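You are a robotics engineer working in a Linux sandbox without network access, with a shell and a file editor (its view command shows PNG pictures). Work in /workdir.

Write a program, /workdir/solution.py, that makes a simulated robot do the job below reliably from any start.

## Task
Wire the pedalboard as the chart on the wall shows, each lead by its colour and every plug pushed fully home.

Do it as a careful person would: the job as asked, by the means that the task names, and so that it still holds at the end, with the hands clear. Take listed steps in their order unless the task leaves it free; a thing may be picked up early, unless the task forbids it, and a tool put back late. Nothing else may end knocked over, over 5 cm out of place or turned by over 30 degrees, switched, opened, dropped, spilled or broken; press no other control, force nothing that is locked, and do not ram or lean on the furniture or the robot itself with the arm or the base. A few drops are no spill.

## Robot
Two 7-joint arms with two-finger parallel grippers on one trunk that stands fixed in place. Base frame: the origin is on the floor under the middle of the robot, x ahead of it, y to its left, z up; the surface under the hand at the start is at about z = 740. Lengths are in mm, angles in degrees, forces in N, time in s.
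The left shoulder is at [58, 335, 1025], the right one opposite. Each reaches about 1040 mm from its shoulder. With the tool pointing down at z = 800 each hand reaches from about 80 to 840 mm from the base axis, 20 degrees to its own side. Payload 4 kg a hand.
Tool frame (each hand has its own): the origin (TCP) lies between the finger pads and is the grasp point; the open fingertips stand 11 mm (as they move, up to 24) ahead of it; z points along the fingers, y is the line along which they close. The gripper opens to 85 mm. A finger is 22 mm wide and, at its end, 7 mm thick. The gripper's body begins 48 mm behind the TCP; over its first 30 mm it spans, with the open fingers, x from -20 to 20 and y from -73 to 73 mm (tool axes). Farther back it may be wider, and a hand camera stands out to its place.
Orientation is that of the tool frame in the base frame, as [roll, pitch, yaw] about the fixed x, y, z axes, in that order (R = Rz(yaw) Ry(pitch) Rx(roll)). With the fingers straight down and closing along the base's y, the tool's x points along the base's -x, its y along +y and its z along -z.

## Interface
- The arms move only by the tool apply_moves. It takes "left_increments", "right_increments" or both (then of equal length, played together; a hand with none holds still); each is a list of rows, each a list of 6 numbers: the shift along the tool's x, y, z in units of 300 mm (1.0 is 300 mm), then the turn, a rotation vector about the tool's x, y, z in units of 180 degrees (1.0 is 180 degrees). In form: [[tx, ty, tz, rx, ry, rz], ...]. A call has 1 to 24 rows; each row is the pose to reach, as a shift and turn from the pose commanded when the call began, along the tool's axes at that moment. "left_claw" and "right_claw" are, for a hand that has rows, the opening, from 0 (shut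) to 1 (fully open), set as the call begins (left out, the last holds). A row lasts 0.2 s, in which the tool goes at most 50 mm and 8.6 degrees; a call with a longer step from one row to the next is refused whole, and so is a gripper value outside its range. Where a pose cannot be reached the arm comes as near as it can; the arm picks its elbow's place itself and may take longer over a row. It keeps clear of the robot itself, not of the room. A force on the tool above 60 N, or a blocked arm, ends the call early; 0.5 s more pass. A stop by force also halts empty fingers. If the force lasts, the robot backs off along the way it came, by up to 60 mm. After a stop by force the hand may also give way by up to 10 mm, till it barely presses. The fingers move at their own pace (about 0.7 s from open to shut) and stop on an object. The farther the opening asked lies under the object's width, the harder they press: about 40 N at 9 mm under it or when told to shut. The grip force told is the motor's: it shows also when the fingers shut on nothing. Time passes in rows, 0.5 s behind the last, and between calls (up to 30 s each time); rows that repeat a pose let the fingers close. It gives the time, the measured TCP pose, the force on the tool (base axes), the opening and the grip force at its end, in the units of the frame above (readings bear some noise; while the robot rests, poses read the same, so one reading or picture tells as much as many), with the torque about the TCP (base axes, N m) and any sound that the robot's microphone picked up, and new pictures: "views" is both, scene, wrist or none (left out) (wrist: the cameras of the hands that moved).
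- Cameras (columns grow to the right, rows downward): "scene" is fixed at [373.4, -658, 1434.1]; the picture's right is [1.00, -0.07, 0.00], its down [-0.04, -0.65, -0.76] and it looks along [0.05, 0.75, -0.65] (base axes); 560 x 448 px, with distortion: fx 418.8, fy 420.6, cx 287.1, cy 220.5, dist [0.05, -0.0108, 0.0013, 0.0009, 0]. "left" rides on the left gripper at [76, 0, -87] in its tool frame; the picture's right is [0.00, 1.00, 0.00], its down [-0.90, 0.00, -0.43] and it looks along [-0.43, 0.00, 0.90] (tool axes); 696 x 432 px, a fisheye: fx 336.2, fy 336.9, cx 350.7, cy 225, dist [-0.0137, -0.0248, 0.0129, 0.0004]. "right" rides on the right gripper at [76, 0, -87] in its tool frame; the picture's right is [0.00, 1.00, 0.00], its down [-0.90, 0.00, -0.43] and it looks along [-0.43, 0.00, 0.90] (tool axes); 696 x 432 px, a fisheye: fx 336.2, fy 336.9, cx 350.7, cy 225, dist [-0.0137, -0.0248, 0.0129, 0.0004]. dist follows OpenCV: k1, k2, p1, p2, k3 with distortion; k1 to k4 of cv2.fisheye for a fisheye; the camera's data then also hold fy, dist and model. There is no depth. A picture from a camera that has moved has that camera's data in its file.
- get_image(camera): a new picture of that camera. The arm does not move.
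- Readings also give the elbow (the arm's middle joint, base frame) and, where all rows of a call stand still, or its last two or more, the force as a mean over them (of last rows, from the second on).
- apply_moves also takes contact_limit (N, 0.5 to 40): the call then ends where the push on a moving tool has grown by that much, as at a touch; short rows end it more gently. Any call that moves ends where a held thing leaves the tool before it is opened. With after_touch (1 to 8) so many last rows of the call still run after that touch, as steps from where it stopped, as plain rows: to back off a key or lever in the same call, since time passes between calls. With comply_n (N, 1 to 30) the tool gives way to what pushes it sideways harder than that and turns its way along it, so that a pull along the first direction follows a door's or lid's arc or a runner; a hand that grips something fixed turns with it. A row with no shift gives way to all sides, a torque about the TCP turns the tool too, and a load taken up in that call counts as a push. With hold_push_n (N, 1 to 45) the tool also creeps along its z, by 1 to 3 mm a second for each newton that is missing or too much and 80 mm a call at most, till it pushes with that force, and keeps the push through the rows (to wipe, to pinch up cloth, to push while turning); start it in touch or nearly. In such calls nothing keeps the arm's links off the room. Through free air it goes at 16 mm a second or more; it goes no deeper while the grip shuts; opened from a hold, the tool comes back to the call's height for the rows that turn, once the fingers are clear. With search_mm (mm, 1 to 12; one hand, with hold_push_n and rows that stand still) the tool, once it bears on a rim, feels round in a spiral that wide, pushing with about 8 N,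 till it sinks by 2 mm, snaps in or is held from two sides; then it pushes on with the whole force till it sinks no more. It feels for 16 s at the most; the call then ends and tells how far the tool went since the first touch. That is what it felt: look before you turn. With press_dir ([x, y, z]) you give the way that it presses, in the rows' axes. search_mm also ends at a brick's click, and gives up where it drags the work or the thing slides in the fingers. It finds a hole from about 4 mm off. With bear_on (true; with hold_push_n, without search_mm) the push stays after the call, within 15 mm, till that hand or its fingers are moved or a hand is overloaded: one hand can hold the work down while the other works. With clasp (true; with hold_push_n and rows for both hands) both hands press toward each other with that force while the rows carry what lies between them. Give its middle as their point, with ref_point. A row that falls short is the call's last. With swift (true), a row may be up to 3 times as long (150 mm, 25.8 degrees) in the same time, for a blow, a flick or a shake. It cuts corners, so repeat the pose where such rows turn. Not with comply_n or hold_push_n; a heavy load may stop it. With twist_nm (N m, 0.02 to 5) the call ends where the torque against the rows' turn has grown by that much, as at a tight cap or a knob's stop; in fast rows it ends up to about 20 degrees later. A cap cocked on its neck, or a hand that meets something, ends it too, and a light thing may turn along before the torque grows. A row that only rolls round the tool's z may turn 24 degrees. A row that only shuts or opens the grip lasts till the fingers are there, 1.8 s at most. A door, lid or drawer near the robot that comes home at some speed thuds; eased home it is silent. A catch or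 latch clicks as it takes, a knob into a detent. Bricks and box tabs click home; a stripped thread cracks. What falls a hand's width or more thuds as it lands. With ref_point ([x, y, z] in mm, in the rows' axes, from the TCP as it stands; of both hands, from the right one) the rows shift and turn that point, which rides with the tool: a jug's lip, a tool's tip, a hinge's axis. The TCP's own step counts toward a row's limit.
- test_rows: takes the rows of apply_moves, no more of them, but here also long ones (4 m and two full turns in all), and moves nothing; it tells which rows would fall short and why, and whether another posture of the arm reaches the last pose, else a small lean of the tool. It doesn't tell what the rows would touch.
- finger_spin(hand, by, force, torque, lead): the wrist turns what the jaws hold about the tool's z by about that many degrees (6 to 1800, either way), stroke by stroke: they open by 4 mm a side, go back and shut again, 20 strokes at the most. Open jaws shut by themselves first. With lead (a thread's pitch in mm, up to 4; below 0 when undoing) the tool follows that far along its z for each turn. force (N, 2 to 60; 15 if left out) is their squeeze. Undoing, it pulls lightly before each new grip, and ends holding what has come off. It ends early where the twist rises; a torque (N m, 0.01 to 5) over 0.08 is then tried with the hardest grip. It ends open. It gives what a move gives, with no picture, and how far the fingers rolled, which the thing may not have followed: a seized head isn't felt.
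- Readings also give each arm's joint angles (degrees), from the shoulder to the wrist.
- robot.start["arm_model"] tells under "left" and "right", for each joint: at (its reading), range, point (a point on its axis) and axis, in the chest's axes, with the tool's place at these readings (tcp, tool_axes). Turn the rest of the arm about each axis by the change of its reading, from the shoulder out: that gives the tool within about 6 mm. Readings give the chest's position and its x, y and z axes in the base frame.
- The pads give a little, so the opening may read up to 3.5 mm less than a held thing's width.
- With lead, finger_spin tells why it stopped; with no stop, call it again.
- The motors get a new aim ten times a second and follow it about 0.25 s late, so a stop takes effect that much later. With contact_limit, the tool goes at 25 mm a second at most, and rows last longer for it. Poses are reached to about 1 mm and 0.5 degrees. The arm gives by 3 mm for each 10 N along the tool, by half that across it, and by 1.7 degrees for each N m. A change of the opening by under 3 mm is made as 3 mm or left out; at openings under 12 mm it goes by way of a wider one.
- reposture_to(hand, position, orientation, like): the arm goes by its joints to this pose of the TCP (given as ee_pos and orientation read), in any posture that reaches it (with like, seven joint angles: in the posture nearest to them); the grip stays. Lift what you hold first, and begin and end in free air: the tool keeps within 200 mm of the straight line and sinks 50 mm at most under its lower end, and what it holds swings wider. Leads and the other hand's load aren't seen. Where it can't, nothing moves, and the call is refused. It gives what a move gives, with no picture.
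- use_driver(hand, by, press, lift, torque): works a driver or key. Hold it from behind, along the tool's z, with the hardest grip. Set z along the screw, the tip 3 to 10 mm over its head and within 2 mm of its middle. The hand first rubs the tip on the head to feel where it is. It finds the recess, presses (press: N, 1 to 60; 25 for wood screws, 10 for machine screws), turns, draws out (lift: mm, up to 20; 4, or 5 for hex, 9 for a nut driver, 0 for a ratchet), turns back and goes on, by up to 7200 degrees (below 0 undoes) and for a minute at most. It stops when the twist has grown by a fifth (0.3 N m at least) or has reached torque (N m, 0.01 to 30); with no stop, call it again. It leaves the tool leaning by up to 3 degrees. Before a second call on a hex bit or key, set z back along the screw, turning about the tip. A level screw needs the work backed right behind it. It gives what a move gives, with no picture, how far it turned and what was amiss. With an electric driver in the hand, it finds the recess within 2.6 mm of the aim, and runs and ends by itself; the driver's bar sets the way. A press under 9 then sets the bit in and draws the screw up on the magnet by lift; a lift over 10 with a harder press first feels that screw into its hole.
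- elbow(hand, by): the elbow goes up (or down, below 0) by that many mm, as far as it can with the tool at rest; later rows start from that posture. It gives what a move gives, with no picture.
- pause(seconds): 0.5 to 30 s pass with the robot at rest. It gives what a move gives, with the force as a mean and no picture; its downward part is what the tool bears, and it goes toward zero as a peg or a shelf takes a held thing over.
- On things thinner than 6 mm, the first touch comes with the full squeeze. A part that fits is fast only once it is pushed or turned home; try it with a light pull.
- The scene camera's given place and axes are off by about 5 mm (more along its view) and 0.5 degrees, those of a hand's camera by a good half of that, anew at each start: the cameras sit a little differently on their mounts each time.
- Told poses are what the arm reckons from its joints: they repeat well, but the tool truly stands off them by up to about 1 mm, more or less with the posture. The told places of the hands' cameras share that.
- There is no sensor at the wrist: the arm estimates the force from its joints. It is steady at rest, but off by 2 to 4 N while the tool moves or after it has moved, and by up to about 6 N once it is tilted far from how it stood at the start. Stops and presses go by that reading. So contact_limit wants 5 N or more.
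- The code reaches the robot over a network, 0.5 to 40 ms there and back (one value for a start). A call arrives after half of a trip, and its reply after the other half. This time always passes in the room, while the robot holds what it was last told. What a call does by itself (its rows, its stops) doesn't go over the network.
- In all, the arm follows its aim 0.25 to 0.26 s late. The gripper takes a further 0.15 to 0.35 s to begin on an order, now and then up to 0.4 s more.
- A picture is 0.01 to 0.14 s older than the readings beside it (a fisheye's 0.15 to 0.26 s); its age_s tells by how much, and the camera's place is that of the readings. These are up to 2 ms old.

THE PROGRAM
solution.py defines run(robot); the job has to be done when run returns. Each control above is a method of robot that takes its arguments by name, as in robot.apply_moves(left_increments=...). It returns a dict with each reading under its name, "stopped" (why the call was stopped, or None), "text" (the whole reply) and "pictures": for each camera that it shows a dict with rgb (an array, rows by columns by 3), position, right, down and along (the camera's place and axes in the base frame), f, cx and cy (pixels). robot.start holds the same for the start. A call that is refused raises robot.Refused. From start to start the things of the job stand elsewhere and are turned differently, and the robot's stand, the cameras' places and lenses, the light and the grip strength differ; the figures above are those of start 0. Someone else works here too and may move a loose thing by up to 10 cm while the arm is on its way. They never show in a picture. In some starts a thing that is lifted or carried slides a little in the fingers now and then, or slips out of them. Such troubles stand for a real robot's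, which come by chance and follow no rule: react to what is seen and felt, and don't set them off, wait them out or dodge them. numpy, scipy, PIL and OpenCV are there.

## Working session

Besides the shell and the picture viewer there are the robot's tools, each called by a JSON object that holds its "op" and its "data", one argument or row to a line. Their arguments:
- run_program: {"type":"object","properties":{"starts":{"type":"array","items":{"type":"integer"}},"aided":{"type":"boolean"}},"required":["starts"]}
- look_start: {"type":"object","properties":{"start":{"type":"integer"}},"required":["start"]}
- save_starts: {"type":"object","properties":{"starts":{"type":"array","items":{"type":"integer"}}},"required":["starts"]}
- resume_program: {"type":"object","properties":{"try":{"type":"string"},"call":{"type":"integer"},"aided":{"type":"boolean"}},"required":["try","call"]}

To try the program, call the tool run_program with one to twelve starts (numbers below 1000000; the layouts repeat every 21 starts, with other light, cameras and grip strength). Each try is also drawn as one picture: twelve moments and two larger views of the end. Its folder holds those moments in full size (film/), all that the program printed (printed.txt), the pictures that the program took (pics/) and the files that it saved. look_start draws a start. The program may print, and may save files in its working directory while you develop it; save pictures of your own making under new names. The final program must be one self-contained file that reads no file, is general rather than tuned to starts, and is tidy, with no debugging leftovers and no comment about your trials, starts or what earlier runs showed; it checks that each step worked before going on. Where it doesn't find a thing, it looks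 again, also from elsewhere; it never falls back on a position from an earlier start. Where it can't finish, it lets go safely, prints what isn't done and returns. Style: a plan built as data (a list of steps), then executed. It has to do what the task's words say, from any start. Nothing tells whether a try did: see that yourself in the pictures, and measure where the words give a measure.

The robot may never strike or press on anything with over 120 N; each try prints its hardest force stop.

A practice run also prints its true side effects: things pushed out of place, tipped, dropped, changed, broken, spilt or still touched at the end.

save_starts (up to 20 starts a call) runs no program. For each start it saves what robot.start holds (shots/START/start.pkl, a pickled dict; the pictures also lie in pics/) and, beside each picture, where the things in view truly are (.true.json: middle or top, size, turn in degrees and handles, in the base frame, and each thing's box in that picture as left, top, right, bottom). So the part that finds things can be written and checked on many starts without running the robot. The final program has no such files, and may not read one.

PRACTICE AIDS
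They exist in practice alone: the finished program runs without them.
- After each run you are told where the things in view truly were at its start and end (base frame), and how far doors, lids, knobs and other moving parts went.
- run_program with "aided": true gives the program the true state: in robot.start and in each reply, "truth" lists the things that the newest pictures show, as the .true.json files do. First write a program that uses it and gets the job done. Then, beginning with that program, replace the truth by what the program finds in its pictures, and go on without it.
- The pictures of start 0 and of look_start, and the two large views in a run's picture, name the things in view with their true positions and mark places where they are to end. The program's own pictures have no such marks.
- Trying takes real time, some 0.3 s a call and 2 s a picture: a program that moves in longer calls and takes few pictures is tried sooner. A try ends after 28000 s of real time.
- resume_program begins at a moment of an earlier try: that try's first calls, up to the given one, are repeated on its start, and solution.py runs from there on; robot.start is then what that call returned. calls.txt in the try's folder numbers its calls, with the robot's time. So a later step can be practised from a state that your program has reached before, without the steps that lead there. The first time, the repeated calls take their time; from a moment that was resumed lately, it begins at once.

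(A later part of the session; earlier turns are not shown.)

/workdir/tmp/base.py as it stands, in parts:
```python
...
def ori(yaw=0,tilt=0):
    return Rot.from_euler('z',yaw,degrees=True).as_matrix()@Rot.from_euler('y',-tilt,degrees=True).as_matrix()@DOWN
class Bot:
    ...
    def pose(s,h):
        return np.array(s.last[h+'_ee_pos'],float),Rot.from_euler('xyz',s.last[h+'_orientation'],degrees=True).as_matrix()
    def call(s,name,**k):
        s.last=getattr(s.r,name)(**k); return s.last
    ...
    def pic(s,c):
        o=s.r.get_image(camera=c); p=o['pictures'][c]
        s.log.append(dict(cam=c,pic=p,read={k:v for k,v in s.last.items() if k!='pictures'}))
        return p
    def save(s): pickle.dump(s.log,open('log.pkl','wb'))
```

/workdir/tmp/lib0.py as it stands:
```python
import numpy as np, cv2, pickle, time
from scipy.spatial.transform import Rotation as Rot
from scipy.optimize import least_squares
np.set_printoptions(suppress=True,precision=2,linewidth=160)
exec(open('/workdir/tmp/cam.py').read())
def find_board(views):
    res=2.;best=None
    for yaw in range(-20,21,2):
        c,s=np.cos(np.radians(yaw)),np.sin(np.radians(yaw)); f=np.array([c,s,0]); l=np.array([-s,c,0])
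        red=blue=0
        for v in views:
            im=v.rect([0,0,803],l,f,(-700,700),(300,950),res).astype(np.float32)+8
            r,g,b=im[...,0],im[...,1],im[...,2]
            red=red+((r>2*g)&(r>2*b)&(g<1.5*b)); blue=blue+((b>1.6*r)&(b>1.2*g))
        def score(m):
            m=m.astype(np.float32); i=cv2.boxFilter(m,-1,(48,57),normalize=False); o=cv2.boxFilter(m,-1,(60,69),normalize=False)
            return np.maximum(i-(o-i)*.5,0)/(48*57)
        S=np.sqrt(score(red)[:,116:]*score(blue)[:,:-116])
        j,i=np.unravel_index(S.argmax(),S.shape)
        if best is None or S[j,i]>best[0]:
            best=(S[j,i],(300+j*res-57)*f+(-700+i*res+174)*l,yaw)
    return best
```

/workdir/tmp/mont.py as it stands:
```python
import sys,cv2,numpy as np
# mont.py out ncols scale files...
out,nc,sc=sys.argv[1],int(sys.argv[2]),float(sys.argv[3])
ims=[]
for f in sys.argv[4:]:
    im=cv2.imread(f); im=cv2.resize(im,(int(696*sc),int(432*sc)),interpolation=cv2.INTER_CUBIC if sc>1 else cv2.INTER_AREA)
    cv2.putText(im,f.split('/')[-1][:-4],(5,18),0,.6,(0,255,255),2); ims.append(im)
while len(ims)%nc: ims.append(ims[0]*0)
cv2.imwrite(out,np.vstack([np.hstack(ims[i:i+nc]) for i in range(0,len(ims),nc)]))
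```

```bash
cd /workdir; D=$(ls -d runs/*_start0 | tail -1); grep -v '^left_\|^chest\|elbow\|joint' $D/log.txt | cut -c1-230; python3 tmp/mont.py tmp/a.png 3 .8 $(ls $D/pics/*right.png | sed -n 2,19p)
```

```text
l 1.6 cmd [ 400.  450. 1000.] got [ 399.7  450.  1000.3] [-179.9, 0.3, 179.9] F [-1.2, -1.5, -0.4] T [0.1, -0.18, -0.11] w 85.2 0.1 None {}
r 4.1 cmd [ 480. -130.  790.] got [ 479.9 -130.2  789.8] [-179.8, 0.1, -180.0] F [-0.8, 1.1, 0.4] T [-0.25, -0.14, 0.07] w 14.4 0.0 None {}
r 4.8 cmd [ 480. -130.  770.] got [ 479.6 -129.8  769.6] [-179.8, 0.0, -180.0] F [0.0, 0.0, 1.8] T [0.03, -0.04, 0.09] w 14.4 0.1 None {}
r 7.4 cmd [ 480. -130.  755.] got [ 480.  -130.1  764.1] [-179.8, 0.0, -180.0] F [-0.1, 1.7, 2.3] T [-0.11, 0.02, 0.04] w 14.4 0.1 stopped in row 10 (right hand): the force on the tool changed by as much as was asked; the commande
time: 7.4
right_ee_pos: [480.0, -130.1, 764.1]
right_orientation: [-179.8, 0.0, -180.0]
right_ft_force: [-0.1, 1.7, 2.3]
right_wrist_torque: [-0.11, 0.02, 0.04]
right_grip_width: 14.4
right_grasp_force: 0.1
stopped in row 10 (right hand): the force on the tool changed by as much as was asked; the commanded pose now lies on the row's line, as far along as the tool got
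r 8.1 cmd [ 480. -130.  800.] got [ 480.  -130.4  800.3] [-179.9, 0.1, -179.9] F [1.0, 0.6, -0.2] T [0.03, 0.12, -0.06] w 14.4 0.1 None {}
r 9.6 cmd [410.4 -70.8 830. ] got [410.4 -71.  830.8] [-179.9, 0.4, -147.8] F [-0.5, 1.5, 0.1] T [0.08, -0.13, -0.08] w 30.4 0.0 None {}
r 10.4 cmd [410.4 -70.8 790. ] got [410.4 -70.5 790.3] [180.0, 0.2, -147.9] F [-0.8, 1.3, -0.1] T [-0.19, -0.05, 0.04] w 30.4 0.0 None {}
r 11.7 cmd [410.4 -70.8 763. ] got [410.2 -70.8 763.4] [180.0, 0.3, -148.0] F [-0.1, -0.4, 0.1] T [0.05, 0.01, 0.06] w 30.4 0.0 None {}
r 13.9 cmd [410.4 -70.8 763. ] got [410.3 -70.6 764. ] [180.0, 0.2, -148.0] F [0.2, -0.4, 2.6] T [-0.06, 0.03, -0.04] w 13.9 40.0 None {}
r 15.4 cmd [410.4 -70.8 810. ] got [410.5 -71.  810.1] [180.0, 0.3, -148.0] F [-0.1, -0.3, -0.4] T [0.09, 0.05, -0.09] w 13.9 40.0 None {}
r 17.0 cmd [ 466.  -126.7  800.5] got [ 466.7 -126.8  800. ] [179.7, -0.2, -179.8] F [-0.1, 1.5, 0.6] T [-0.34, -0.03, 0.1] w 13.7 39.4 None {}
r 18.3 cmd [ 491.  -126.7  800.5] got [ 491.1 -127.2  800.5] [179.7, -0.2, -179.7] F [-1.0, 1.3, 0.2] T [-0.33, -0.09, -0.08] w 13.7 39.9 None {}
r 19.5 cmd [ 495.  -126.7  800.5] got [ 494.7 -127.   800.5] [179.7, -0.1, -179.8] F [-1.0, 1.5, 0.5] T [-0.25, -0.09, -0.07] w 13.7 40.1 None {}
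   s -1 []
r 20.6 cmd [ 497.  -126.7  800.5] got [ 496.6 -127.1  800.3] [179.7, -0.1, -179.7] F [-1.8, 1.7, -0.1] T [-0.26, -0.23, -0.07] w 13.7 39.5 None {}
   s 1 []
r 21.8 cmd [ 499.  -126.7  800.5] got [ 498.9 -127.   800.6] [179.7, -0.2, -179.7] F [-1.8, 1.6, -0.3] T [-0.2, -0.28, 0.03] w 13.7 39.8 None {}
   s 3 []
r 22.9 cmd [ 501.  -126.7  800.5] got [ 501.4 -126.4  800.6] [179.6, -0.1, 179.9] F [-1.6, 2.6, -0.7] T [-0.2, -0.37, -0.06] w 13.7 40.1 None {}
   s 5 []
r 24.0 cmd [ 503.  -126.7  800.5] got [ 503.6 -126.5  800.2] [179.7, -0.1, 179.9] F [-0.7, 1.6, -0.9] T [-0.18, -0.2, -0.04] w 13.7 39.5 None {}
   s 7 []
r 25.1 cmd [ 505.  -126.7  800.5] got [ 504.8 -126.3  800.3] [179.7, -0.2, 179.9] F [-1.5, 1.4, -0.8] T [-0.25, -0.21, -0.08] w 13.7 39.9 None {}
   s 9 []
r 26.3 cmd [ 508.  -126.7  800.5] got [ 506.8 -126.3  800.4] [179.7, -0.2, 179.9] F [-4.8, 1.3, 0.4] T [-0.21, -0.4, -0.06] w 13.7 39.5 None {}
   s 12 []
r 27.4 cmd [ 512.  -126.7  800.5] got [ 510.9 -126.2  800.3] [179.8, -0.1, -179.9] F [-4.3, 0.9, -0.3] T [-0.2, -0.2, -0.06] w 13.7 40.1 None {}
   s 16 []
r 28.5 cmd [ 516.  -126.7  800.5] got [ 513.8 -126.3  800.2] [179.8, -0.2, -179.9] F [-6.7, 0.9, 1.0] T [-0.16, -0.15, -0.06] w 13.7 39.7 None {}
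   s 20 []
r 29.6 cmd [ 520.  -126.7  800.5] got [ 514.8 -126.4  800.3] [179.9, -0.4, -179.8] F [-11.5, 0.5, 1.6] T [-0.2, -0.24, -0.06] w 13.7 39.9 None {}
   s 24 []
r 30.8 cmd [ 522.  -126.7  800.5] got [ 515.6 -126.5  800.5] [179.9, -0.5, -179.8] F [-14.0, 0.2, 2.2] T [-0.25, -0.21, -0.09] w 13.7 39.9 None {}
   s 26 []
r 31.9 cmd [ 524.  -126.7  800.5] got [ 516.4 -126.3  800.5] [180.0, -0.7, -179.8] F [-15.5, 0.3, 2.9] T [-0.32, -0.1, -0.13] w 13.7 40.1 None {}
   s 28 []
r 33.0 cmd [ 526.  -126.7  800.5] got [ 521.2 -126.4  800.4] [179.9, -0.4, -179.9] F [-11.9, 0.7, 0.8] T [-0.27, -0.28, -0.04] w 13.7 40.0 None {}
   s 30 []
r 34.2 cmd [ 528.  -126.7  800.5] got [ 523.1 -126.2  800.3] [179.9, -0.4, -179.8] F [-11.5, 1.2, 2.2] T [-0.3, -0.25, -0.12] w 13.7 40.1 None {}
   s 32 []
r 35.3 cmd [ 530.  -126.7  800.5] got [ 525.  -126.3  800.2] [179.9, -0.4, -179.8] F [-10.8, 1.2, 3.7] T [-0.24, -0.2, -0.08] w 13.7 39.7 None {'heard': 'snap'}
   s 34 []
r 36.2 cmd [ 525.  -126.3  800.2] got [ 524.9 -126.2  800.1] [179.8, -0.1, -180.0] F [-4.1, 1.3, 0.7] T [-0.25, -0.21, -0.03] w 13.7 39.6 None {}
r 38.2 cmd [ 525.  -126.3  800.2] got [ 525.2 -126.5  800. ] [179.8, -0.1, -180.0] F [-1.8, 1.0, 0.3] T [-0.26, -0.26, -0.02] w 22.1 0.2 None {}
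r 39.3 cmd [ 522.2 -126.5  840. ] got [ 522.4 -126.4  840.4] [179.8, 0.0, -180.0] F [-1.1, 0.1, -1.1] T [-0.06, -0.27, -0.24] w 22.1 0.1 None {}
r 40.6 cmd [ 492.4 -126.4  860.4] got [ 492.3 -127.2  859.8] [179.8, 0.2, -180.0] F [-0.5, 0.6, -0.1] T [-0.07, -0.03, -0.02] w 84.8 0.0 None {}
r 42.2 cmd [ 443.2 -227.8  830. ] got [ 442.9 -228.5  829.8] [179.8, 0.4, -155.8] F [-0.5, 2.2, 0.6] T [-0.28, -0.02, -0.06] w 29.5 0.2 None {}
r 43.1 cmd [ 443.2 -227.8  790. ] got [ 443.5 -227.7  789.7] [179.8, 0.3, -155.8] F [0.1, 0.5, 2.5] T [-0.1, -0.06, -0.05] w 29.5 0.0 None {}
r 44.5 cmd [ 443.2 -227.8  763. ] got [ 443.3 -227.4  763.3] [179.9, 0.2, -156.0] F [-1.2, 0.0, 3.6] T [-0.15, -0.18, 0.08] w 30.0 0.2 None {}
r 46.8 cmd [ 443.2 -227.8  763. ] got [ 443.5 -226.8  764.3] [179.9, 0.2, -155.9] F [-1.2, 0.1, 5.1] T [-0.08, -0.15, 0.01] w 12.0 40.0 None {}
r 48.4 cmd [ 443.2 -227.8  810. ] got [ 443.3 -228.   810.1] [179.9, 0.2, -156.0] F [0.1, 1.2, -0.1] T [-0.12, 0.01, -0.05] w 12.0 39.7 None {}
r 50.1 cmd [ 486.  -159.7  801.8] got [ 486.1 -159.4  801.9] [179.9, -0.1, -179.9] F [0.0, 1.3, -0.1] T [-0.19, -0.06, -0.09] w 12.0 40.3 None {}
r 51.5 cmd [ 511.  -159.7  801.8] got [ 511.4 -160.4  801.2] [179.9, -0.1, -179.9] F [-0.4, 0.5, 0.5] T [-0.12, 0.02, -0.13] w 12.0 39.5 None {}
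r 52.6 cmd [ 515.  -159.7  801.8] got [ 515.2 -159.6  801.3] [179.9, -0.1, -179.9] F [-1.2, 2.0, 0.6] T [-0.41, -0.22, -0.02] w 12.0 40.1 None {}
   s -1 []
r 53.8 cmd [ 517.  -159.7  801.8] got [ 516.8 -159.4  801.4] [179.9, -0.2, -179.8] F [-1.0, 2.0, 0.8] T [-0.4, -0.06, -0.09] w 12.0 39.7 None {}
   s 1 []
r 54.9 cmd [ 519.  -159.7  801.8] got [ 518.2 -159.3  801.2] [179.9, -0.2, -179.8] F [-2.9, 2.1, 0.3] T [-0.22, 0.03, -0.05] w 12.0 39.9 None {}
   s 3 []
r 56.0 cmd [ 521.  -159.7  801.8] got [ 518.8 -159.2  801.4] [179.9, -0.3, -179.8] F [-4.7, 2.3, 1.8] T [-0.29, 0.08, 0.0] w 12.0 40.0 None {}
   s 5 []
r 57.1 cmd [ 523.  -159.7  801.8] got [ 519.6 -159.4  801.4] [180.0, -0.5, -179.7] F [-7.1, 2.0, 2.4] T [-0.18, 0.02, 0.04] w 12.0 40.0 None {}
   s 7 []
r 58.3 cmd [ 525.  -159.7  801.8] got [ 519.9 -159.4  801.5] [180.0, -0.6, -179.7] F [-9.5, 1.7, 3.0] T [-0.19, 0.08, 0.02] w 12.0 39.5 None {}
   s 9 []
r 59.4 cmd [ 523.  -159.7  801.8] got [ 519.9 -159.4  801.4] [180.0, -0.5, -179.7] F [-7.7, 1.8, 2.4] T [-0.15, 0.06, 0.03] w 12.0 39.4 None {}
   s 7 []
r 60.5 cmd [ 525.  -159.7  801.8] got [ 519.9 -159.4  801.5] [180.0, -0.6, -179.7] F [-9.5, 1.6, 3.1] T [-0.16, 0.08, 0.03] w 12.0 39.5 None {}
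   s 9 []
r 61.7 cmd [ 527.  -159.7  801.8] got [ 521.3 -159.3  801.4] [-180.0, -0.7, -179.7] F [-10.9, 1.6, 3.7] T [-0.21, -0.03, -0.05] w 12.0 39.8 None {}
   s 11 []
r 62.8 cmd [ 529.  -159.7  801.8] got [ 522.2 -159.4  801.5] [-179.9, -0.9, -179.7] F [-14.2, 0.8, 5.1] T [-0.16, 0.13, -0.05] w 12.0 39.7 None {}
   s 13 []
r 63.9 cmd [ 531.  -159.7  801.8] got [ 522.6 -159.4  801.5] [-179.9, -1.0, -179.6] F [-16.0, 0.7, 5.1] T [-0.18, 0.13, -0.08] w 12.0 39.8 None {}
   s 15 []
r 64.9 cmd [ 522.6 -159.4  801.5] got [ 522.3 -159.4  801.2] [179.9, -0.2, -179.8] F [-2.9, 1.5, -0.2] T [-0.01, 0.0, -0.03] w 12.0 40.3 None {}
r 66.8 cmd [ 522.6 -159.4  801.5] got [ 522.8 -159.6  801.4] [179.9, -0.2, -179.8] F [-0.4, 1.5, 0.0] T [-0.15, -0.06, -0.04] w 22.1 0.0 None {}
r 68.0 cmd [ 519.8 -159.6  841.4] got [ 519.5 -160.   841.7] [179.9, -0.1, -179.8] F [-0.1, 1.1, -0.1] T [-0.12, -0.03, -0.18] w 22.1 0.0 None {}
r 69.3 cmd [ 489.5 -160.   861.7] got [ 489.6 -160.6  861.7] [179.9, 0.1, -179.9] F [-0.7, 1.3, -0.6] T [-0.15, 0.01, -0.05] w 78.8 0.1 None {}
```

View /workdir/tmp/a.png

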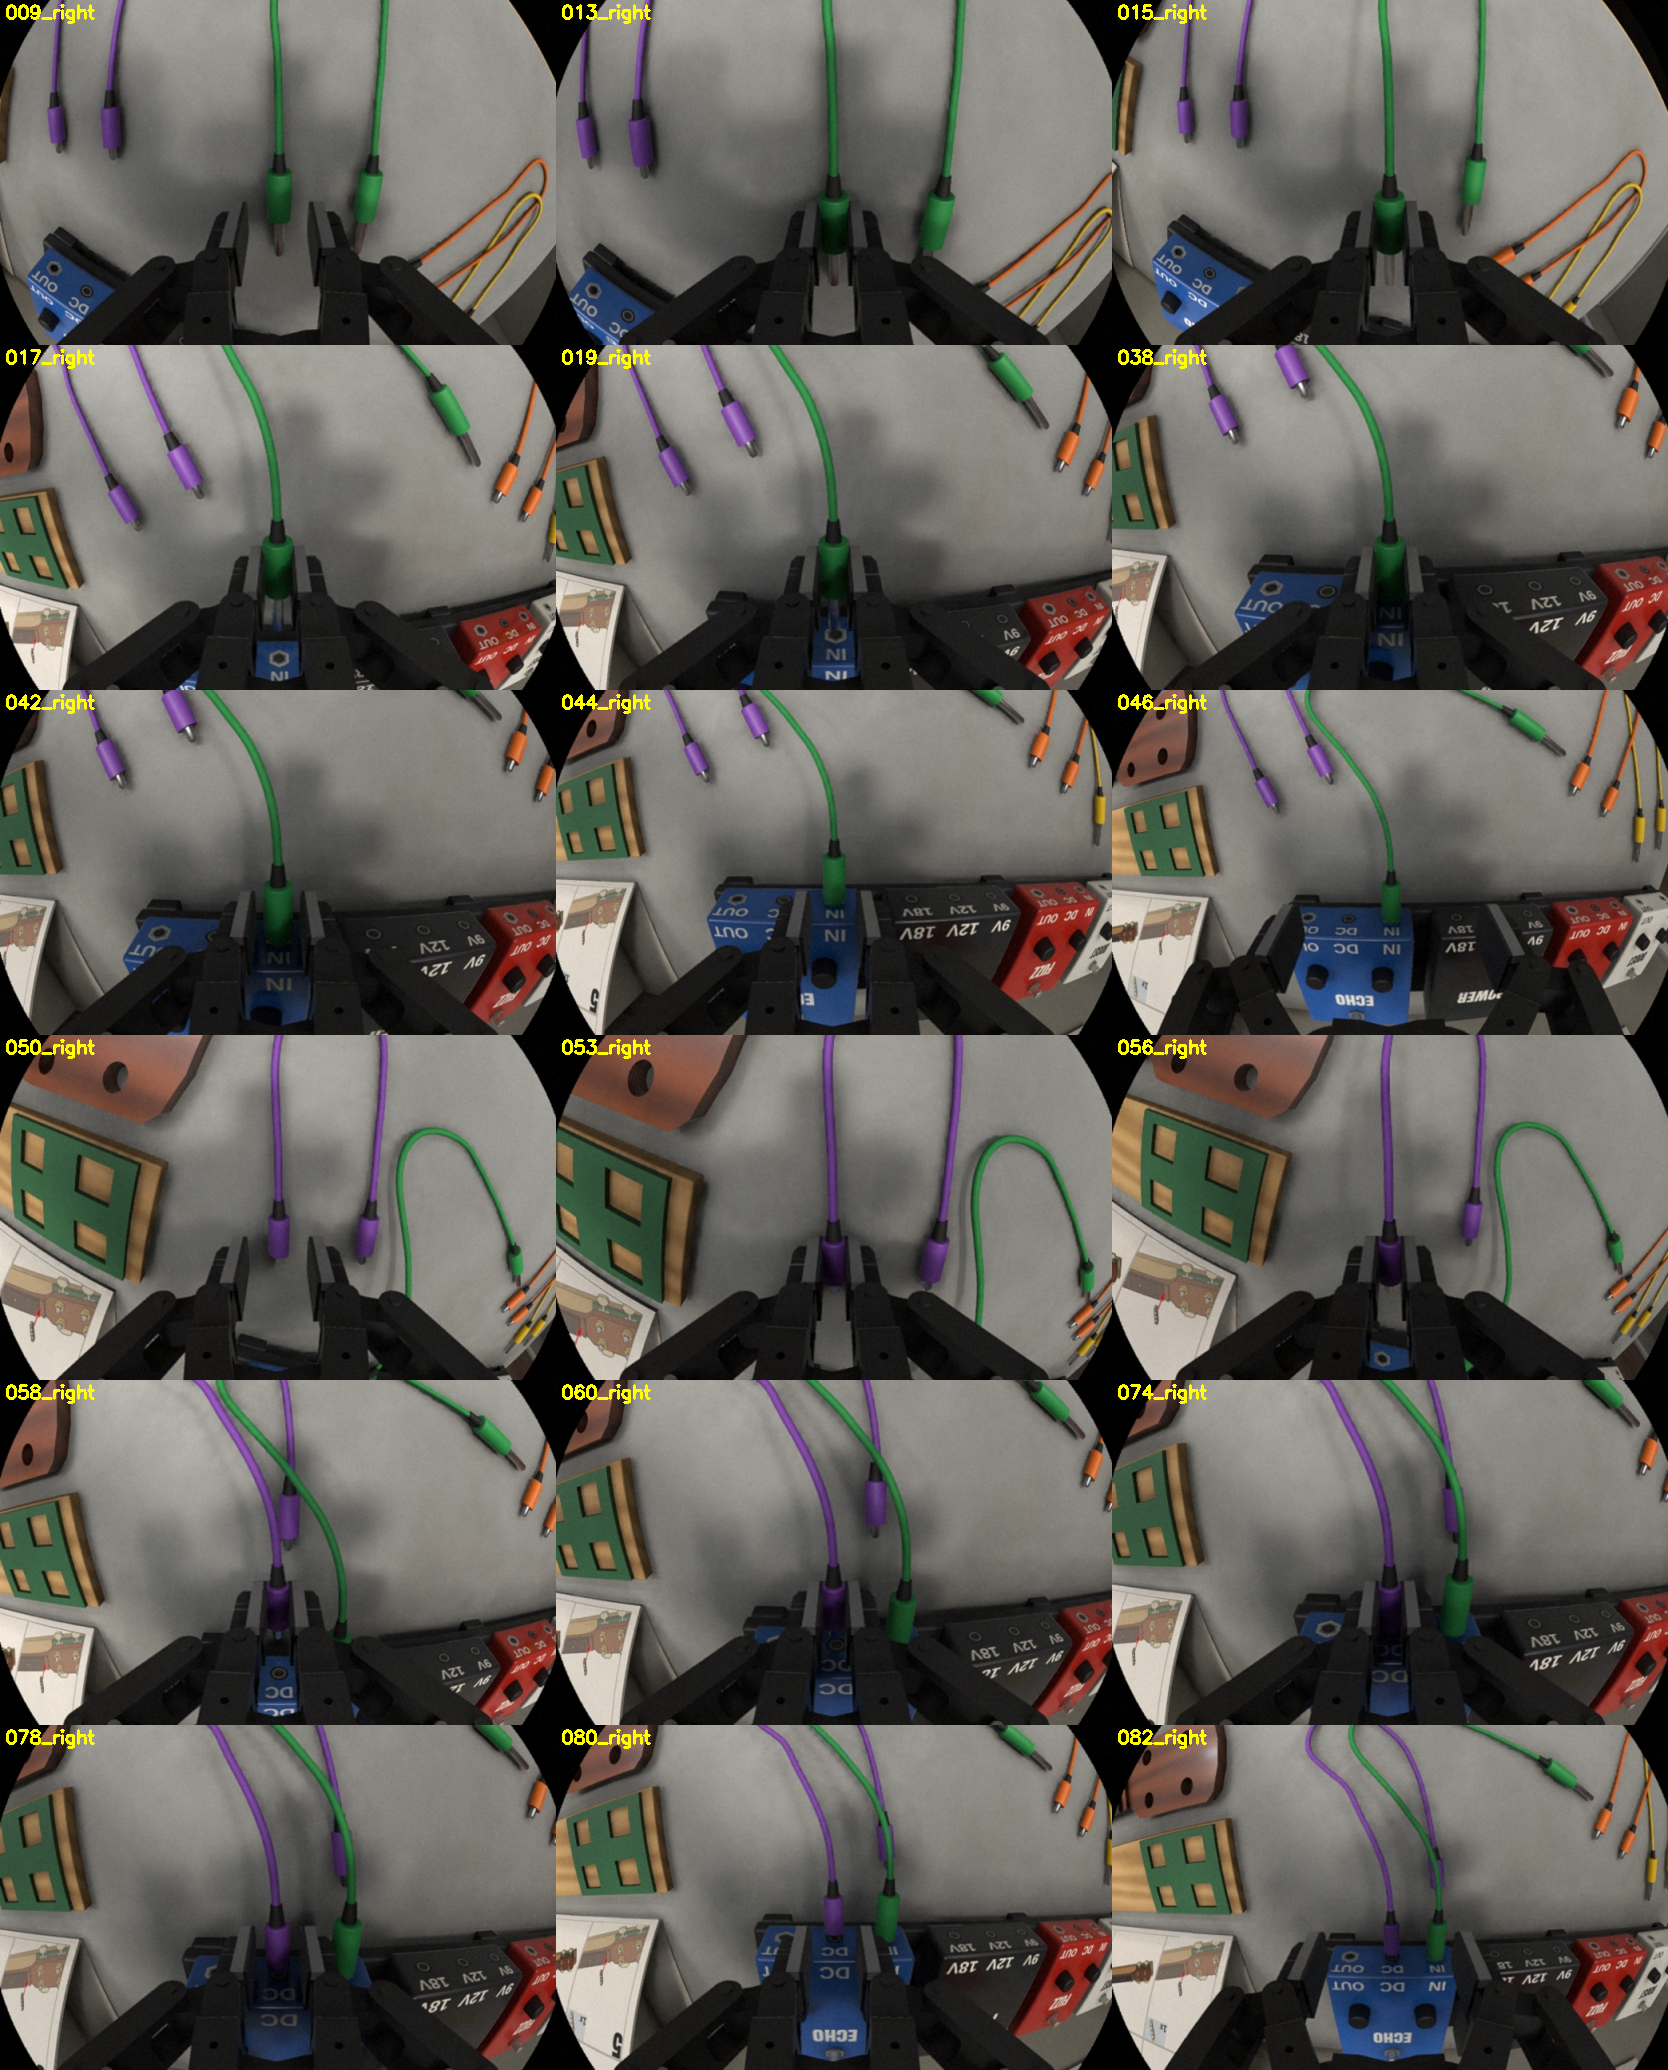

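```bash
cd /workdir; sed -n '16,21p;57,62p' runs/005_start0/calls.txt | cut -c1-150
cat tmp/lib0.py tmp/base.py > solution.py; cat >> solution.py <<'E'
def run(robot):
    b=Bot(robot); t0=time.time(); h='right'; b.verbose=False
    def P(*a):
        o=b.last; print(*a,o['time'],np.array(o[h+'_ee_pos'])-x0,o[h+'_orientation'],o[h+'_ft_force'],o[h+'_grip_width'],o.get('heard'),o['stopped'],file=b.f,flush=True)
    def go(p,R=None,**k):
        b.cmd[h]=b.cmd[h]; return b.go(h,p,R,**k)
    green=b.pose(h)[0][1]>-140
    x0=np.array([496,-126.7,800.5]) if green else np.array([516,-159.7,801.6]); pin=28 if green else 9
    e=np.array([1.,0,0])
    for dy,dz in ((0,0),(0,1.5),(0,-1.5),(1.5,0),(-1.5,0),(0,2.5),(0,-2.5),(2.5,0),(-2.5,0),(0,3.5),(0,-3.5),(3.5,0)):
        d=np.array([0,dy,dz]); go(x0-4*e+d,hold=1); go(x0+(12 if green else 9)*e+d,step=2,hold=1); P('off',dy,dz); go(x0-4*e+d,step=4)
    b.pic(h)
    d=np.array([0,2,-3]); go(x0-1*e+d,hold=1)
    b.call('apply_moves',right_increments=[[0]*6]*3,hold_push_n=25,search_mm=6,press_dir=[-1,0,0]); P('search'); print(b.last['text'].split('grasp_force')[1],{k:v for k,v in b.last.items() if k not in('text','pictures')},file=b.f)
    b.cmd[h]=b.pose(h); b.pic(h)
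    p=b.pose(h)[0]
    for s in (0,4,8,12,16,10,4,0,-2,-4,-6,-8,-10,-12,-14):
        go(p+s*e,hold=2); P('push',s)
    b.pic(h)
    b.save(); print(time.time()-t0)
E
```

```text
16 18.3 s apply_moves
17 18.4 s get_image
18 19.5 s apply_moves
19 20.6 s apply_moves
20 21.8 s apply_moves
21 22.9 s apply_moves
57 57.1 s apply_moves
58 58.3 s apply_moves
59 59.4 s apply_moves
60 60.5 s apply_moves
61 61.7 s apply_moves
62 62.8 s apply_moves
```

{"op": "resume_program", "data": {
  "try": "runs/005_start0",
  "call": 16
}}

```text
start 0: the program ran to its end; ended at 101 s after 56 calls; force stops 0; side effects: pb green lead b is still touched; picture: runs/006_start0/film.png
truly, at the start (base frame, mm): yellow patch lead middle [359.0, 150.0, 744.0]; yellow patch plug middle [455.0, 211.0, 747.0], turned -69.0 degrees; yellow patch plug middle [473.0, 162.0, 747.0], turned -71.0 degrees; green patch lead middle [310.0, -102.0, 743.0]; green patch plug middle [390.0, -22.0, 747.0], turned -58.0 degrees; green patch plug middle [418.0, -66.0, 747.0], turned -58.0 degrees; orange power lead middle [336.0, 104.0, 744.0]; orange power plug middle [438.0, 92.0, 746.0], turned -110.0 degrees; orange power plug middle [423.0, 45.0, 746.0], turned -113.0 degrees; purple power lead middle [342.0, -245.0, 743.0]; purple power plug middle [424.0, -179.0, 746.0], turned -66.0 degrees; purple power plug middle [445.0, -227.0, 746.0], turned -66.0 degrees; knurled bushing nut middle [271.0, -315.0, 755.0], turned -90.0 degrees; knurled bushing nut middle [271.0, -355.0, 755.0], turned -90.0 degrees; bushing holder middle [271.0, -375.0, 747.0], turned -90.0 degrees; door lever middle [772.0, 661.0, 1021.0], turned to -0.0 degrees (shut 0.0, open 40.0)
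truly, at the end (base frame, mm): yellow patch lead middle [359.0, 150.0, 744.0]; yellow patch plug middle [455.0, 211.0, 747.0], turned -69.0 degrees; yellow patch plug middle [473.0, 162.0, 747.0], turned -71.0 degrees; green patch lead middle [371.0, -133.0, 758.0]; green patch plug middle [392.0, -11.0, 747.0], turned -28.0 degrees; green patch plug middle [500.0, -127.0, 786.0], turned -90.0 degrees; orange power lead middle [336.0, 104.0, 744.0]; orange power plug middle [438.0, 92.0, 746.0], turned -110.0 degrees; orange power plug middle [423.0, 45.0, 746.0], turned -113.0 degrees; purple power lead middle [342.0, -245.0, 743.0]; purple power plug middle [424.0, -179.0, 746.0], turned -66.0 degrees; purple power plug middle [445.0, -227.0, 746.0], turned -66.0 degrees; knurled bushing nut middle [271.0, -315.0, 755.0], turned -90.0 degrees; knurled bushing nut middle [271.0, -355.0, 755.0], turned -90.0 degrees; bushing holder middle [271.0, -375.0, 747.0], turned -90.0 degrees; door lever middle [772.0, 661.0, 1021.0], turned to -0.0 degrees (shut 0.0, open 40.0)
truly, parts that move: door lever turns from 0 (shut) to 40 (open) degrees: -0 at the start, -0 to -0 on the way, -0 at the end
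109.99607348442078
```

{"op": "resume_program", "data": {
  "try": "runs/005_start0",
  "call": 51
}}

```text
start 0: the program ran to its end; ended at 128 s after 56 calls; force stops 0; side effects: pb purple lead b is still touched; picture: runs/007_start0/film.png
truly, at the start (base frame, mm): yellow patch lead middle [359.0, 150.0, 744.0]; yellow patch plug middle [455.0, 211.0, 747.0], turned -69.0 degrees; yellow patch plug middle [473.0, 162.0, 747.0], turned -71.0 degrees; green patch lead middle [310.0, -102.0, 743.0]; green patch plug middle [390.0, -22.0, 747.0], turned -58.0 degrees; green patch plug middle [418.0, -66.0, 747.0], turned -58.0 degrees; orange power lead middle [336.0, 104.0, 744.0]; orange power plug middle [438.0, 92.0, 746.0], turned -110.0 degrees; orange power plug middle [423.0, 45.0, 746.0], turned -113.0 degrees; purple power lead middle [342.0, -245.0, 743.0]; purple power plug middle [424.0, -179.0, 746.0], turned -66.0 degrees; purple power plug middle [445.0, -227.0, 746.0], turned -66.0 degrees; knurled bushing nut middle [271.0, -315.0, 755.0], turned -90.0 degrees; knurled bushing nut middle [271.0, -355.0, 755.0], turned -90.0 degrees; bushing holder middle [271.0, -375.0, 747.0], turned -90.0 degrees; door lever middle [772.0, 661.0, 1021.0], turned to -0.0 degrees (shut 0.0, open 40.0)
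truly, at the end (base frame, mm): yellow patch lead middle [359.0, 150.0, 744.0]; yellow patch plug middle [455.0, 211.0, 747.0], turned -69.0 degrees; yellow patch plug middle [473.0, 162.0, 747.0], turned -71.0 degrees; green patch lead middle [396.0, -135.0, 755.0]; green patch plug middle [393.0, -8.0, 747.0], turned -20.0 degrees; green patch plug middle [533.0, -126.0, 783.0], turned -90.0 degrees; orange power lead middle [336.0, 104.0, 744.0]; orange power plug middle [438.0, 92.0, 746.0], turned -110.0 degrees; orange power plug middle [423.0, 45.0, 746.0], turned -113.0 degrees; purple power lead middle [408.0, -172.0, 757.0]; purple power plug middle [490.0, -118.0, 746.0], turned -76.0 degrees; purple power plug middle [510.0, -158.0, 785.0], turned -91.0 degrees; knurled bushing nut middle [271.0, -315.0, 755.0], turned -90.0 degrees; knurled bushing nut middle [271.0, -355.0, 755.0], turned -90.0 degrees; bushing holder middle [271.0, -375.0, 747.0], turned -90.0 degrees; ukulele neck leaflet middle [646.0, -535.0, 873.0], turned -90.0 degrees
truly, parts that move: door lever turns from 0 (shut) to 40 (open) degrees: -0 at the start, -0 to -0 on the way, -0 at the end
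104.61026859283447
```

```bash
cd /workdir; for D in $(ls -dt runs/* | head -2); do echo $D; cut -c1-420 $D/log.txt; done
```

```text
runs/007_start0
off 0 0 54.5 [ 4.   0.4 -0.2] [-179.9, -0.7, -179.8] [-9.2, -0.2, 1.6] 12.0 None None
off 0 1.5 58.9 [4.2 0.4 0.3] [180.0, -0.8, -179.7] [-5.7, -0.2, -0.9] 12.0 None None
off 0 -1.5 63.3 [3.7 0.4 0. ] [180.0, -0.4, -179.8] [-10.1, 0.2, 6.2] 12.0 None None
off 1.5 0 67.7 [4.1 0.6 0.1] [-179.8, -0.4, 180.0] [-9.4, -2.0, 3.7] 12.0 None None
off -1.5 0 72.0 [4.  0.3 0. ] [179.9, -0.4, -179.8] [-8.5, 2.4, 2.0] 12.0 None None
off 0 2.5 76.4 [4.4 0.6 0.4] [-180.0, -0.6, -179.8] [-6.9, 0.6, -2.2] 12.0 None None
off 0 -2.5 80.8 [ 1.8  0.5 -2.1] [-179.9, -0.7, -179.8] [-12.3, -0.4, 5.3] 12.0 None None
off 2.5 0 85.2 [3.8 0.8 0.2] [-179.7, -0.5, 179.9] [-9.0, -4.2, 5.7] 12.0 None None
off -2.5 0 89.6 [4.  0.2 0.3] [179.8, -0.4, -179.6] [-8.4, 3.4, 2.9] 12.0 None None
off 0 3.5 94.0 [4.1 0.3 0.8] [179.9, -0.7, -179.8] [-8.3, 0.9, -2.2] 12.0 None None
off 0 -3.5 98.3 [ 1.8  0.8 -3.7] [-179.9, -0.7, -179.8] [-11.8, -0.6, 3.4] 12.0 None None
off 3.5 0 102.7 [ 1.8  4.3 -0.2] [180.0, -0.7, -179.7] [-10.9, 0.2, 5.2] 12.0 None None
search 111.2 [8.1 0.5 1.5] [-180.0, -3.8, 179.8] [-1.1, 1.0, -0.1] 11.5 None stopped in row 3 (right hand): it sank and bears again, or is held from two sides; the commanded pose is now the measured one
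: 0.1
left_joint angles: [-69.8, 22.6, -68.0, 102.8, 22.3, 69.8, 175.4]
left_elbow: [105.1, 480.0, 1416.1]
right_ee_pos: [524.1, -159.2, 803.1]
right_orientation: [-180.0, -3.8, 179.8]
right_ft_force: [-1.1, 1.0, -0.1]
right_mean force: [-9.0, 0.42, 1.06]
right_wrist_torque: [0.02, 0.06, -0.03]
right_grip_width: 11.5
right_ {'stopped': 'stopped in row 3 (right hand): it sank and bears again, or is held from two sides; the commanded pose is now the measured one', 'time': 111.2, 'left_ee_pos': [400.4, 449.7, 1000.1], 'left_orientation': [-180.0, 0.1, -180.0], 'left_ft_force': [0.3, -1.6, -0.9], 'left_mean force': [0.05, -1.18, -0.13], 'left_wrist_torque': [0.14, 0.0, -0.17], 'left_grip_width': 85.2, 'left_grasp_force': 0.1, 'left_j
push 0 112.4 [8.1 0.5 1.5] [-180.0, -3.8, 179.9] [-1.1, 1.0, -0.1] 11.5 None None
push 4 113.5 [8.2 0.5 1.6] [-180.0, -4.2, 179.9] [-7.5, 0.2, 2.3] 12.0 None None
push 8 114.6 [8.5 0.6 1.8] [-179.6, -4.9, -179.9] [-14.6, -1.1, 4.3] 12.0 None None
push 12 115.8 [8.6 0.8 1.9] [-179.6, -5.3, -179.8] [-21.3, -2.3, 8.7] 12.0 None None
push 16 116.9 [9.  0.8 1.7] [-179.5, -6.0, -179.8] [-27.1, -2.4, 8.4] 12.0 None None
push 10 118.0 [8.8 0.8 1.5] [-179.6, -5.3, -179.8] [-18.1, -1.6, 5.2] 12.0 None None
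push 4 119.1 [8.5 0.5 1.2] [-179.8, -4.5, -179.9] [-8.0, 0.6, 1.7] 12.0 None None
push 0 120.3 [8.3 0.5 1.1] [-179.9, -4.0, 180.0] [-1.1, 1.3, -0.3] 12.0 None None
push -2 121.4 [8.1 0.5 1. ] [-179.9, -3.7, 179.9] [2.9, 1.3, -1.4] 12.0 None None
push -4 122.7 [3.9 0.6 1.5] [-179.8, -4.1, 180.0] [-1.5, 0.3, 0.8] 12.0 None None
push -6 123.8 [3.  0.8 1.5] [-179.9, -4.0, 180.0] [0.4, 0.5, 0.2] 12.0 None None
push -8 124.9 [0.4 0.8 1.3] [-179.9, -4.0, 180.0] [-0.1, 0.6, 0.8] 12.0 None None
push -10 126.1 [-1.1  0.8  1.9] [-179.9, -4.0, 180.0] [0.7, 0.3, 1.0] 12.0 None None
push -12 127.2 [-3.   1.2  1.8] [-179.9, -4.0, 180.0] [0.8, 0.8, 0.7] 12.0 None None
push -14 128.3 [-5.7  1.3  1.6] [-179.9, -4.0, 180.0] [-0.8, 1.0, -0.7] 12.0 None None
runs/006_start0
off 0 0 21.6 [10.5  0.5 -0.2] [179.8, -0.2, 179.9] [-4.7, 2.1, 1.7] 13.7 None None
off 0 1.5 26.2 [11.1  0.5  0.3] [179.8, -0.2, 180.0] [-3.8, 1.6, -1.9] 13.7 None None
off 0 -1.5 30.8 [ 1.4  0.5 -0.4] [-179.8, -0.8, -180.0] [-20.8, -1.3, 7.6] 13.9 None None
off 1.5 0 35.3 [9.7 0.9 0.8] [-180.0, 0.1, 179.7] [-5.4, -1.1, 4.8] 13.9 None None
off -1.5 0 39.9 [10.6  0.2  0.7] [179.7, 0.0, -179.9] [-4.4, 1.8, 0.8] 13.7 None None
off 0 2.5 44.5 [9.9 0.6 1.4] [179.9, -0.4, -180.0] [-5.8, 0.2, -2.1] 13.7 None None
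off 0 -2.5 49.1 [ 0.5  0.6 -2.5] [180.0, -0.9, -179.8] [-17.8, -1.0, 6.1] 13.9 None None
off 2.5 0 53.7 [0.9 2.4 0.6] [-179.8, -0.8, -179.9] [-19.6, -0.3, 8.1] 13.9 None None
off -2.5 0 58.2 [10.  -0.1  1.7] [179.7, 0.1, -179.8] [-3.0, 1.6, 1.8] 13.9 None None
off 0 3.5 62.8 [10.2  0.2  2.1] [179.8, -0.2, -180.0] [-5.0, 0.0, -1.5] 13.9 None None
off 0 -3.5 67.4 [ 1.5  0.8 -3.3] [-179.9, -0.9, -179.8] [-19.7, -0.3, 6.2] 13.9 None None
off 3.5 0 72.0 [ 1.2  3.9 -0.1] [-179.8, -1.1, -179.9] [-18.0, -0.8, 4.9] 13.9 None None
search 83.6 [10.2 -0.1  3.5] [179.8, -1.2, -179.5] [-3.3, 2.0, -0.7] 13.9 None stopped in row 3 (right hand): it sank and bears again, or is held from two sides; the commanded pose is now the measured one
: 0.1
left_joint angles: [-69.8, 22.6, -68.0, 102.8, 22.3, 69.8, 175.4]
left_elbow: [105.1, 480.0, 1416.1]
right_ee_pos: [506.2, -126.8, 804.0]
right_orientation: [179.8, -1.2, -179.5]
right_ft_force: [-3.3, 2.0, -0.7]
right_mean force: [-8.65, 1.5, 0.21]
right_wrist_torque: [-0.19, -0.3, -0.05]
right_grip_width: 13.9
right_ {'stopped': 'stopped in row 3 (right hand): it sank and bears again, or is held from two sides; the commanded pose is now the measured one', 'time': 83.6, 'left_ee_pos': [400.3, 449.6, 1000.1], 'left_orientation': [-180.0, 0.1, -180.0], 'left_ft_force': [-1.7, -1.6, -1.9], 'left_mean force': [-0.5, -0.56, -0.52], 'left_wrist_torque': [-0.01, -0.33, -0.08], 'left_grip_width': 85.2, 'left_grasp_force': 0.1, 'lef
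push 0 84.8 [10.2 -0.1  3.5] [179.8, -1.2, -179.4] [-2.5, 1.3, -1.5] 13.9 None None
push 4 85.9 [10.3 -0.1  3.6] [179.9, -1.4, -179.3] [-9.0, 1.0, 1.0] 13.9 None None
push 8 87.0 [10.4 -0.1  3.7] [-180.0, -1.8, -179.3] [-15.1, -0.8, 3.4] 13.9 None None
push 12 88.1 [10.7  0.   3.7] [-179.9, -2.4, -179.2] [-21.9, -1.7, 5.4] 13.9 None None
push 16 89.3 [12.2  0.   2.5] [-179.8, -2.8, -179.1] [-24.6, -0.6, 5.1] 13.9 None None
push 10 90.4 [12.5  0.   2.1] [180.0, -2.2, -179.3] [-15.4, 0.4, 1.7] 13.9 None None
push 4 91.5 [12.3 -0.1  1.7] [179.8, -1.7, -179.3] [-3.6, 3.2, -3.2] 13.9 None None
push 0 92.7 [12.1 -0.1  1.5] [179.7, -1.3, -179.4] [1.8, 3.1, -5.7] 13.9 None None
push -2 93.8 [12.1 -0.1  1.5] [179.7, -1.2, -179.5] [3.4, 3.0, -6.0] 13.9 None None
push -4 94.9 [ 6.5 -0.1  2.7] [179.8, -1.4, -179.4] [-0.1, 0.5, -1.2] 13.9 None None
push -6 96.0 [3.9 0.1 3.6] [179.8, -1.4, -179.4] [-1.7, 1.3, -1.1] 13.9 None None
push -8 97.2 [2.6 0.3 3.9] [179.8, -1.3, -179.4] [-0.2, 1.2, -0.1] 13.9 None None
push -10 98.3 [0.7 0.6 3.9] [179.8, -1.3, -179.4] [0.5, 0.5, -0.1] 13.9 None None
push -12 99.4 [-1.5  0.5  3.6] [179.8, -1.3, -179.4] [0.4, 0.1, -0.1] 13.9 None None
push -14 100.5 [-3.6 -0.5  3.7] [179.8, -1.3, -179.4] [-0.6, 0.3, -0.1] 13.9 None None
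```

```bash
cd /workdir; cat tmp/lib0.py tmp/base.py > solution.py; cat >> solution.py <<'E'
def run(robot):
    b=Bot(robot); t0=time.time(); h='right'; b.verbose=False
    def P(*a):
        o=b.last; print(*a,np.array(o[h+'_ee_pos'])-x0,o[h+'_orientation'],o[h+'_ft_force'],o[h+'_wrist_torque'],o[h+'_grip_width'],o.get('heard') or '',o['stopped'] or '',file=b.f,flush=True)
    go=lambda p,R=None,**k:b.go(h,p,R,**k)
    green=b.pose(h)[0][1]>-140
    x0=np.array([496,-126.4,801]) if green else np.array([516,-159.4,802]); pin=28 if green else 9
    e=np.array([1.,0,0])
    go(x0-4*e,ori(),hold=1); F0=np.array(b.last[h+'_ft_force']); P('start')
    for s in ([6,12,16,20,23,26,28,30,32,34,36,38,41,44] if green else [3,6,9,11,13,15,17,19,21,23,25,27]):
        F=max(0,F0[0]-b.last[h+'_ft_force'][0])
        go(x0+s*e+[0,0,.05*F],ori(0,-.06*F),step=2,hold=1); P('push',s)
    p=b.pose(h)[0]; b.pic(h)
    for s in (0,-2,-4,-6,-8,-10,-12,-14):
        go(p+s*e,ori(),hold=1); P('pull',s)
    b.save(); print(time.time()-t0)
E
```

```text
(no output)
```

{"op": "resume_program", "data": {
  "try": "runs/005_start0",
  "call": 16
}}

```text
start 0: the program ran to its end; ended at 44 s after 24 calls; force stops 0; side effects: pb green lead b is still touched; picture: runs/008_start0/film.png
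truly, at the start (base frame, mm): yellow patch lead middle [359.0, 150.0, 744.0]; yellow patch plug middle [455.0, 211.0, 747.0], turned -69.0 degrees; yellow patch plug middle [473.0, 162.0, 747.0], turned -71.0 degrees; green patch lead middle [310.0, -102.0, 743.0]; green patch plug middle [390.0, -22.0, 747.0], turned -58.0 degrees; green patch plug middle [418.0, -66.0, 747.0], turned -58.0 degrees; orange power lead middle [336.0, 104.0, 744.0]; orange power plug middle [438.0, 92.0, 746.0], turned -110.0 degrees; orange power plug middle [423.0, 45.0, 746.0], turned -113.0 degrees; purple power lead middle [342.0, -245.0, 743.0]; purple power plug middle [424.0, -179.0, 746.0], turned -66.0 degrees; purple power plug middle [445.0, -227.0, 746.0], turned -66.0 degrees; knurled bushing nut middle [271.0, -315.0, 755.0], turned -90.0 degrees; knurled bushing nut middle [271.0, -355.0, 755.0], turned -90.0 degrees; bushing holder middle [271.0, -375.0, 747.0], turned -90.0 degrees; door lever middle [772.0, 661.0, 1021.0], turned to -0.0 degrees (shut 0.0, open 40.0)
truly, at the end (base frame, mm): yellow patch lead middle [359.0, 150.0, 744.0]; yellow patch plug middle [455.0, 211.0, 747.0], turned -69.0 degrees; yellow patch plug middle [473.0, 162.0, 747.0], turned -71.0 degrees; green patch lead middle [393.0, -135.0, 754.0]; green patch plug middle [393.0, -9.0, 747.0], turned -21.0 degrees; green patch plug middle [527.0, -126.0, 783.0], turned -90.0 degrees; orange power lead middle [336.0, 104.0, 744.0]; orange power plug middle [438.0, 92.0, 746.0], turned -110.0 degrees; orange power plug middle [423.0, 45.0, 746.0], turned -113.0 degrees; purple power lead middle [342.0, -245.0, 743.0]; purple power plug middle [424.0, -179.0, 746.0], turned -66.0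 degrees; purple power plug middle [445.0, -227.0, 746.0], turned -66.0 degrees; knurled bushing nut middle [271.0, -315.0, 755.0], turned -90.0 degrees; knurled bushing nut middle [271.0, -355.0, 755.0], turned -90.0 degrees; bushing holder middle [271.0, -375.0, 747.0], turned -90.0 degrees; ukulele neck leaflet middle [646.0, -535.0, 873.0], turned -90.0 degrees
truly, parts that move: door lever turns from 0 (shut) to 40 (open) degrees: -0 at the start, -0 to -0 on the way, -0 at the end
36.70346665382385
```

{"op": "resume_program", "data": {
  "try": "runs/005_start0",
  "call": 51
}}

```text
start 0: the program ran to its end; ended at 74 s after 22 calls; force stops 0; side effects: pb purple lead b is still touched; picture: runs/009_start0/film.png
truly, at the start (base frame, mm): yellow patch lead middle [359.0, 150.0, 744.0]; yellow patch plug middle [455.0, 211.0, 747.0], turned -69.0 degrees; yellow patch plug middle [473.0, 162.0, 747.0], turned -71.0 degrees; green patch lead middle [310.0, -102.0, 743.0]; green patch plug middle [390.0, -22.0, 747.0], turned -58.0 degrees; green patch plug middle [418.0, -66.0, 747.0], turned -58.0 degrees; orange power lead middle [336.0, 104.0, 744.0]; orange power plug middle [438.0, 92.0, 746.0], turned -110.0 degrees; orange power plug middle [423.0, 45.0, 746.0], turned -113.0 degrees; purple power lead middle [342.0, -245.0, 743.0]; purple power plug middle [424.0, -179.0, 746.0], turned -66.0 degrees; purple power plug middle [445.0, -227.0, 746.0], turned -66.0 degrees; knurled bushing nut middle [271.0, -315.0, 755.0], turned -90.0 degrees; knurled bushing nut middle [271.0, -355.0, 755.0], turned -90.0 degrees; bushing holder middle [271.0, -375.0, 747.0], turned -90.0 degrees; door lever middle [772.0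, 661.0, 1021.0], turned to -0.0 degrees (shut 0.0, open 40.0)
truly, at the end (base frame, mm): yellow patch lead middle [359.0, 150.0, 744.0]; yellow patch plug middle [455.0, 211.0, 747.0], turned -69.0 degrees; yellow patch plug middle [473.0, 162.0, 747.0], turned -71.0 degrees; green patch lead middle [396.0, -134.0, 756.0]; green patch plug middle [392.0, -8.0, 747.0], turned -20.0 degrees; green patch plug middle [533.0, -126.0, 783.0], turned -90.0 degrees; orange power lead middle [336.0, 104.0, 744.0]; orange power plug middle [438.0, 92.0, 746.0], turned -110.0 degrees; orange power plug middle [423.0, 45.0, 746.0], turned -113.0 degrees; purple power lead middle [409.0, -170.0, 755.0]; purple power plug middle [489.0, -118.0, 746.0], turned -79.0 degrees; purple power plug middle [515.0, -158.0, 784.0], turned -90.0 degrees; knurled bushing nut middle [271.0, -315.0, 755.0], turned -90.0 degrees; knurled bushing nut middle [271.0, -355.0, 755.0], turned -90.0 degrees; bushing holder middle [271.0, -375.0, 747.0], turned -90.0 degrees; ukulele neck leaflet middle [646.0, -535.0, 873.0], turned -90.0 degrees
truly, parts that move: door lever turns from 0 (shut) to 40 (open) degrees: -0 at the start, -0 to -0 on the way, -0 at the end
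33.17705011367798
```

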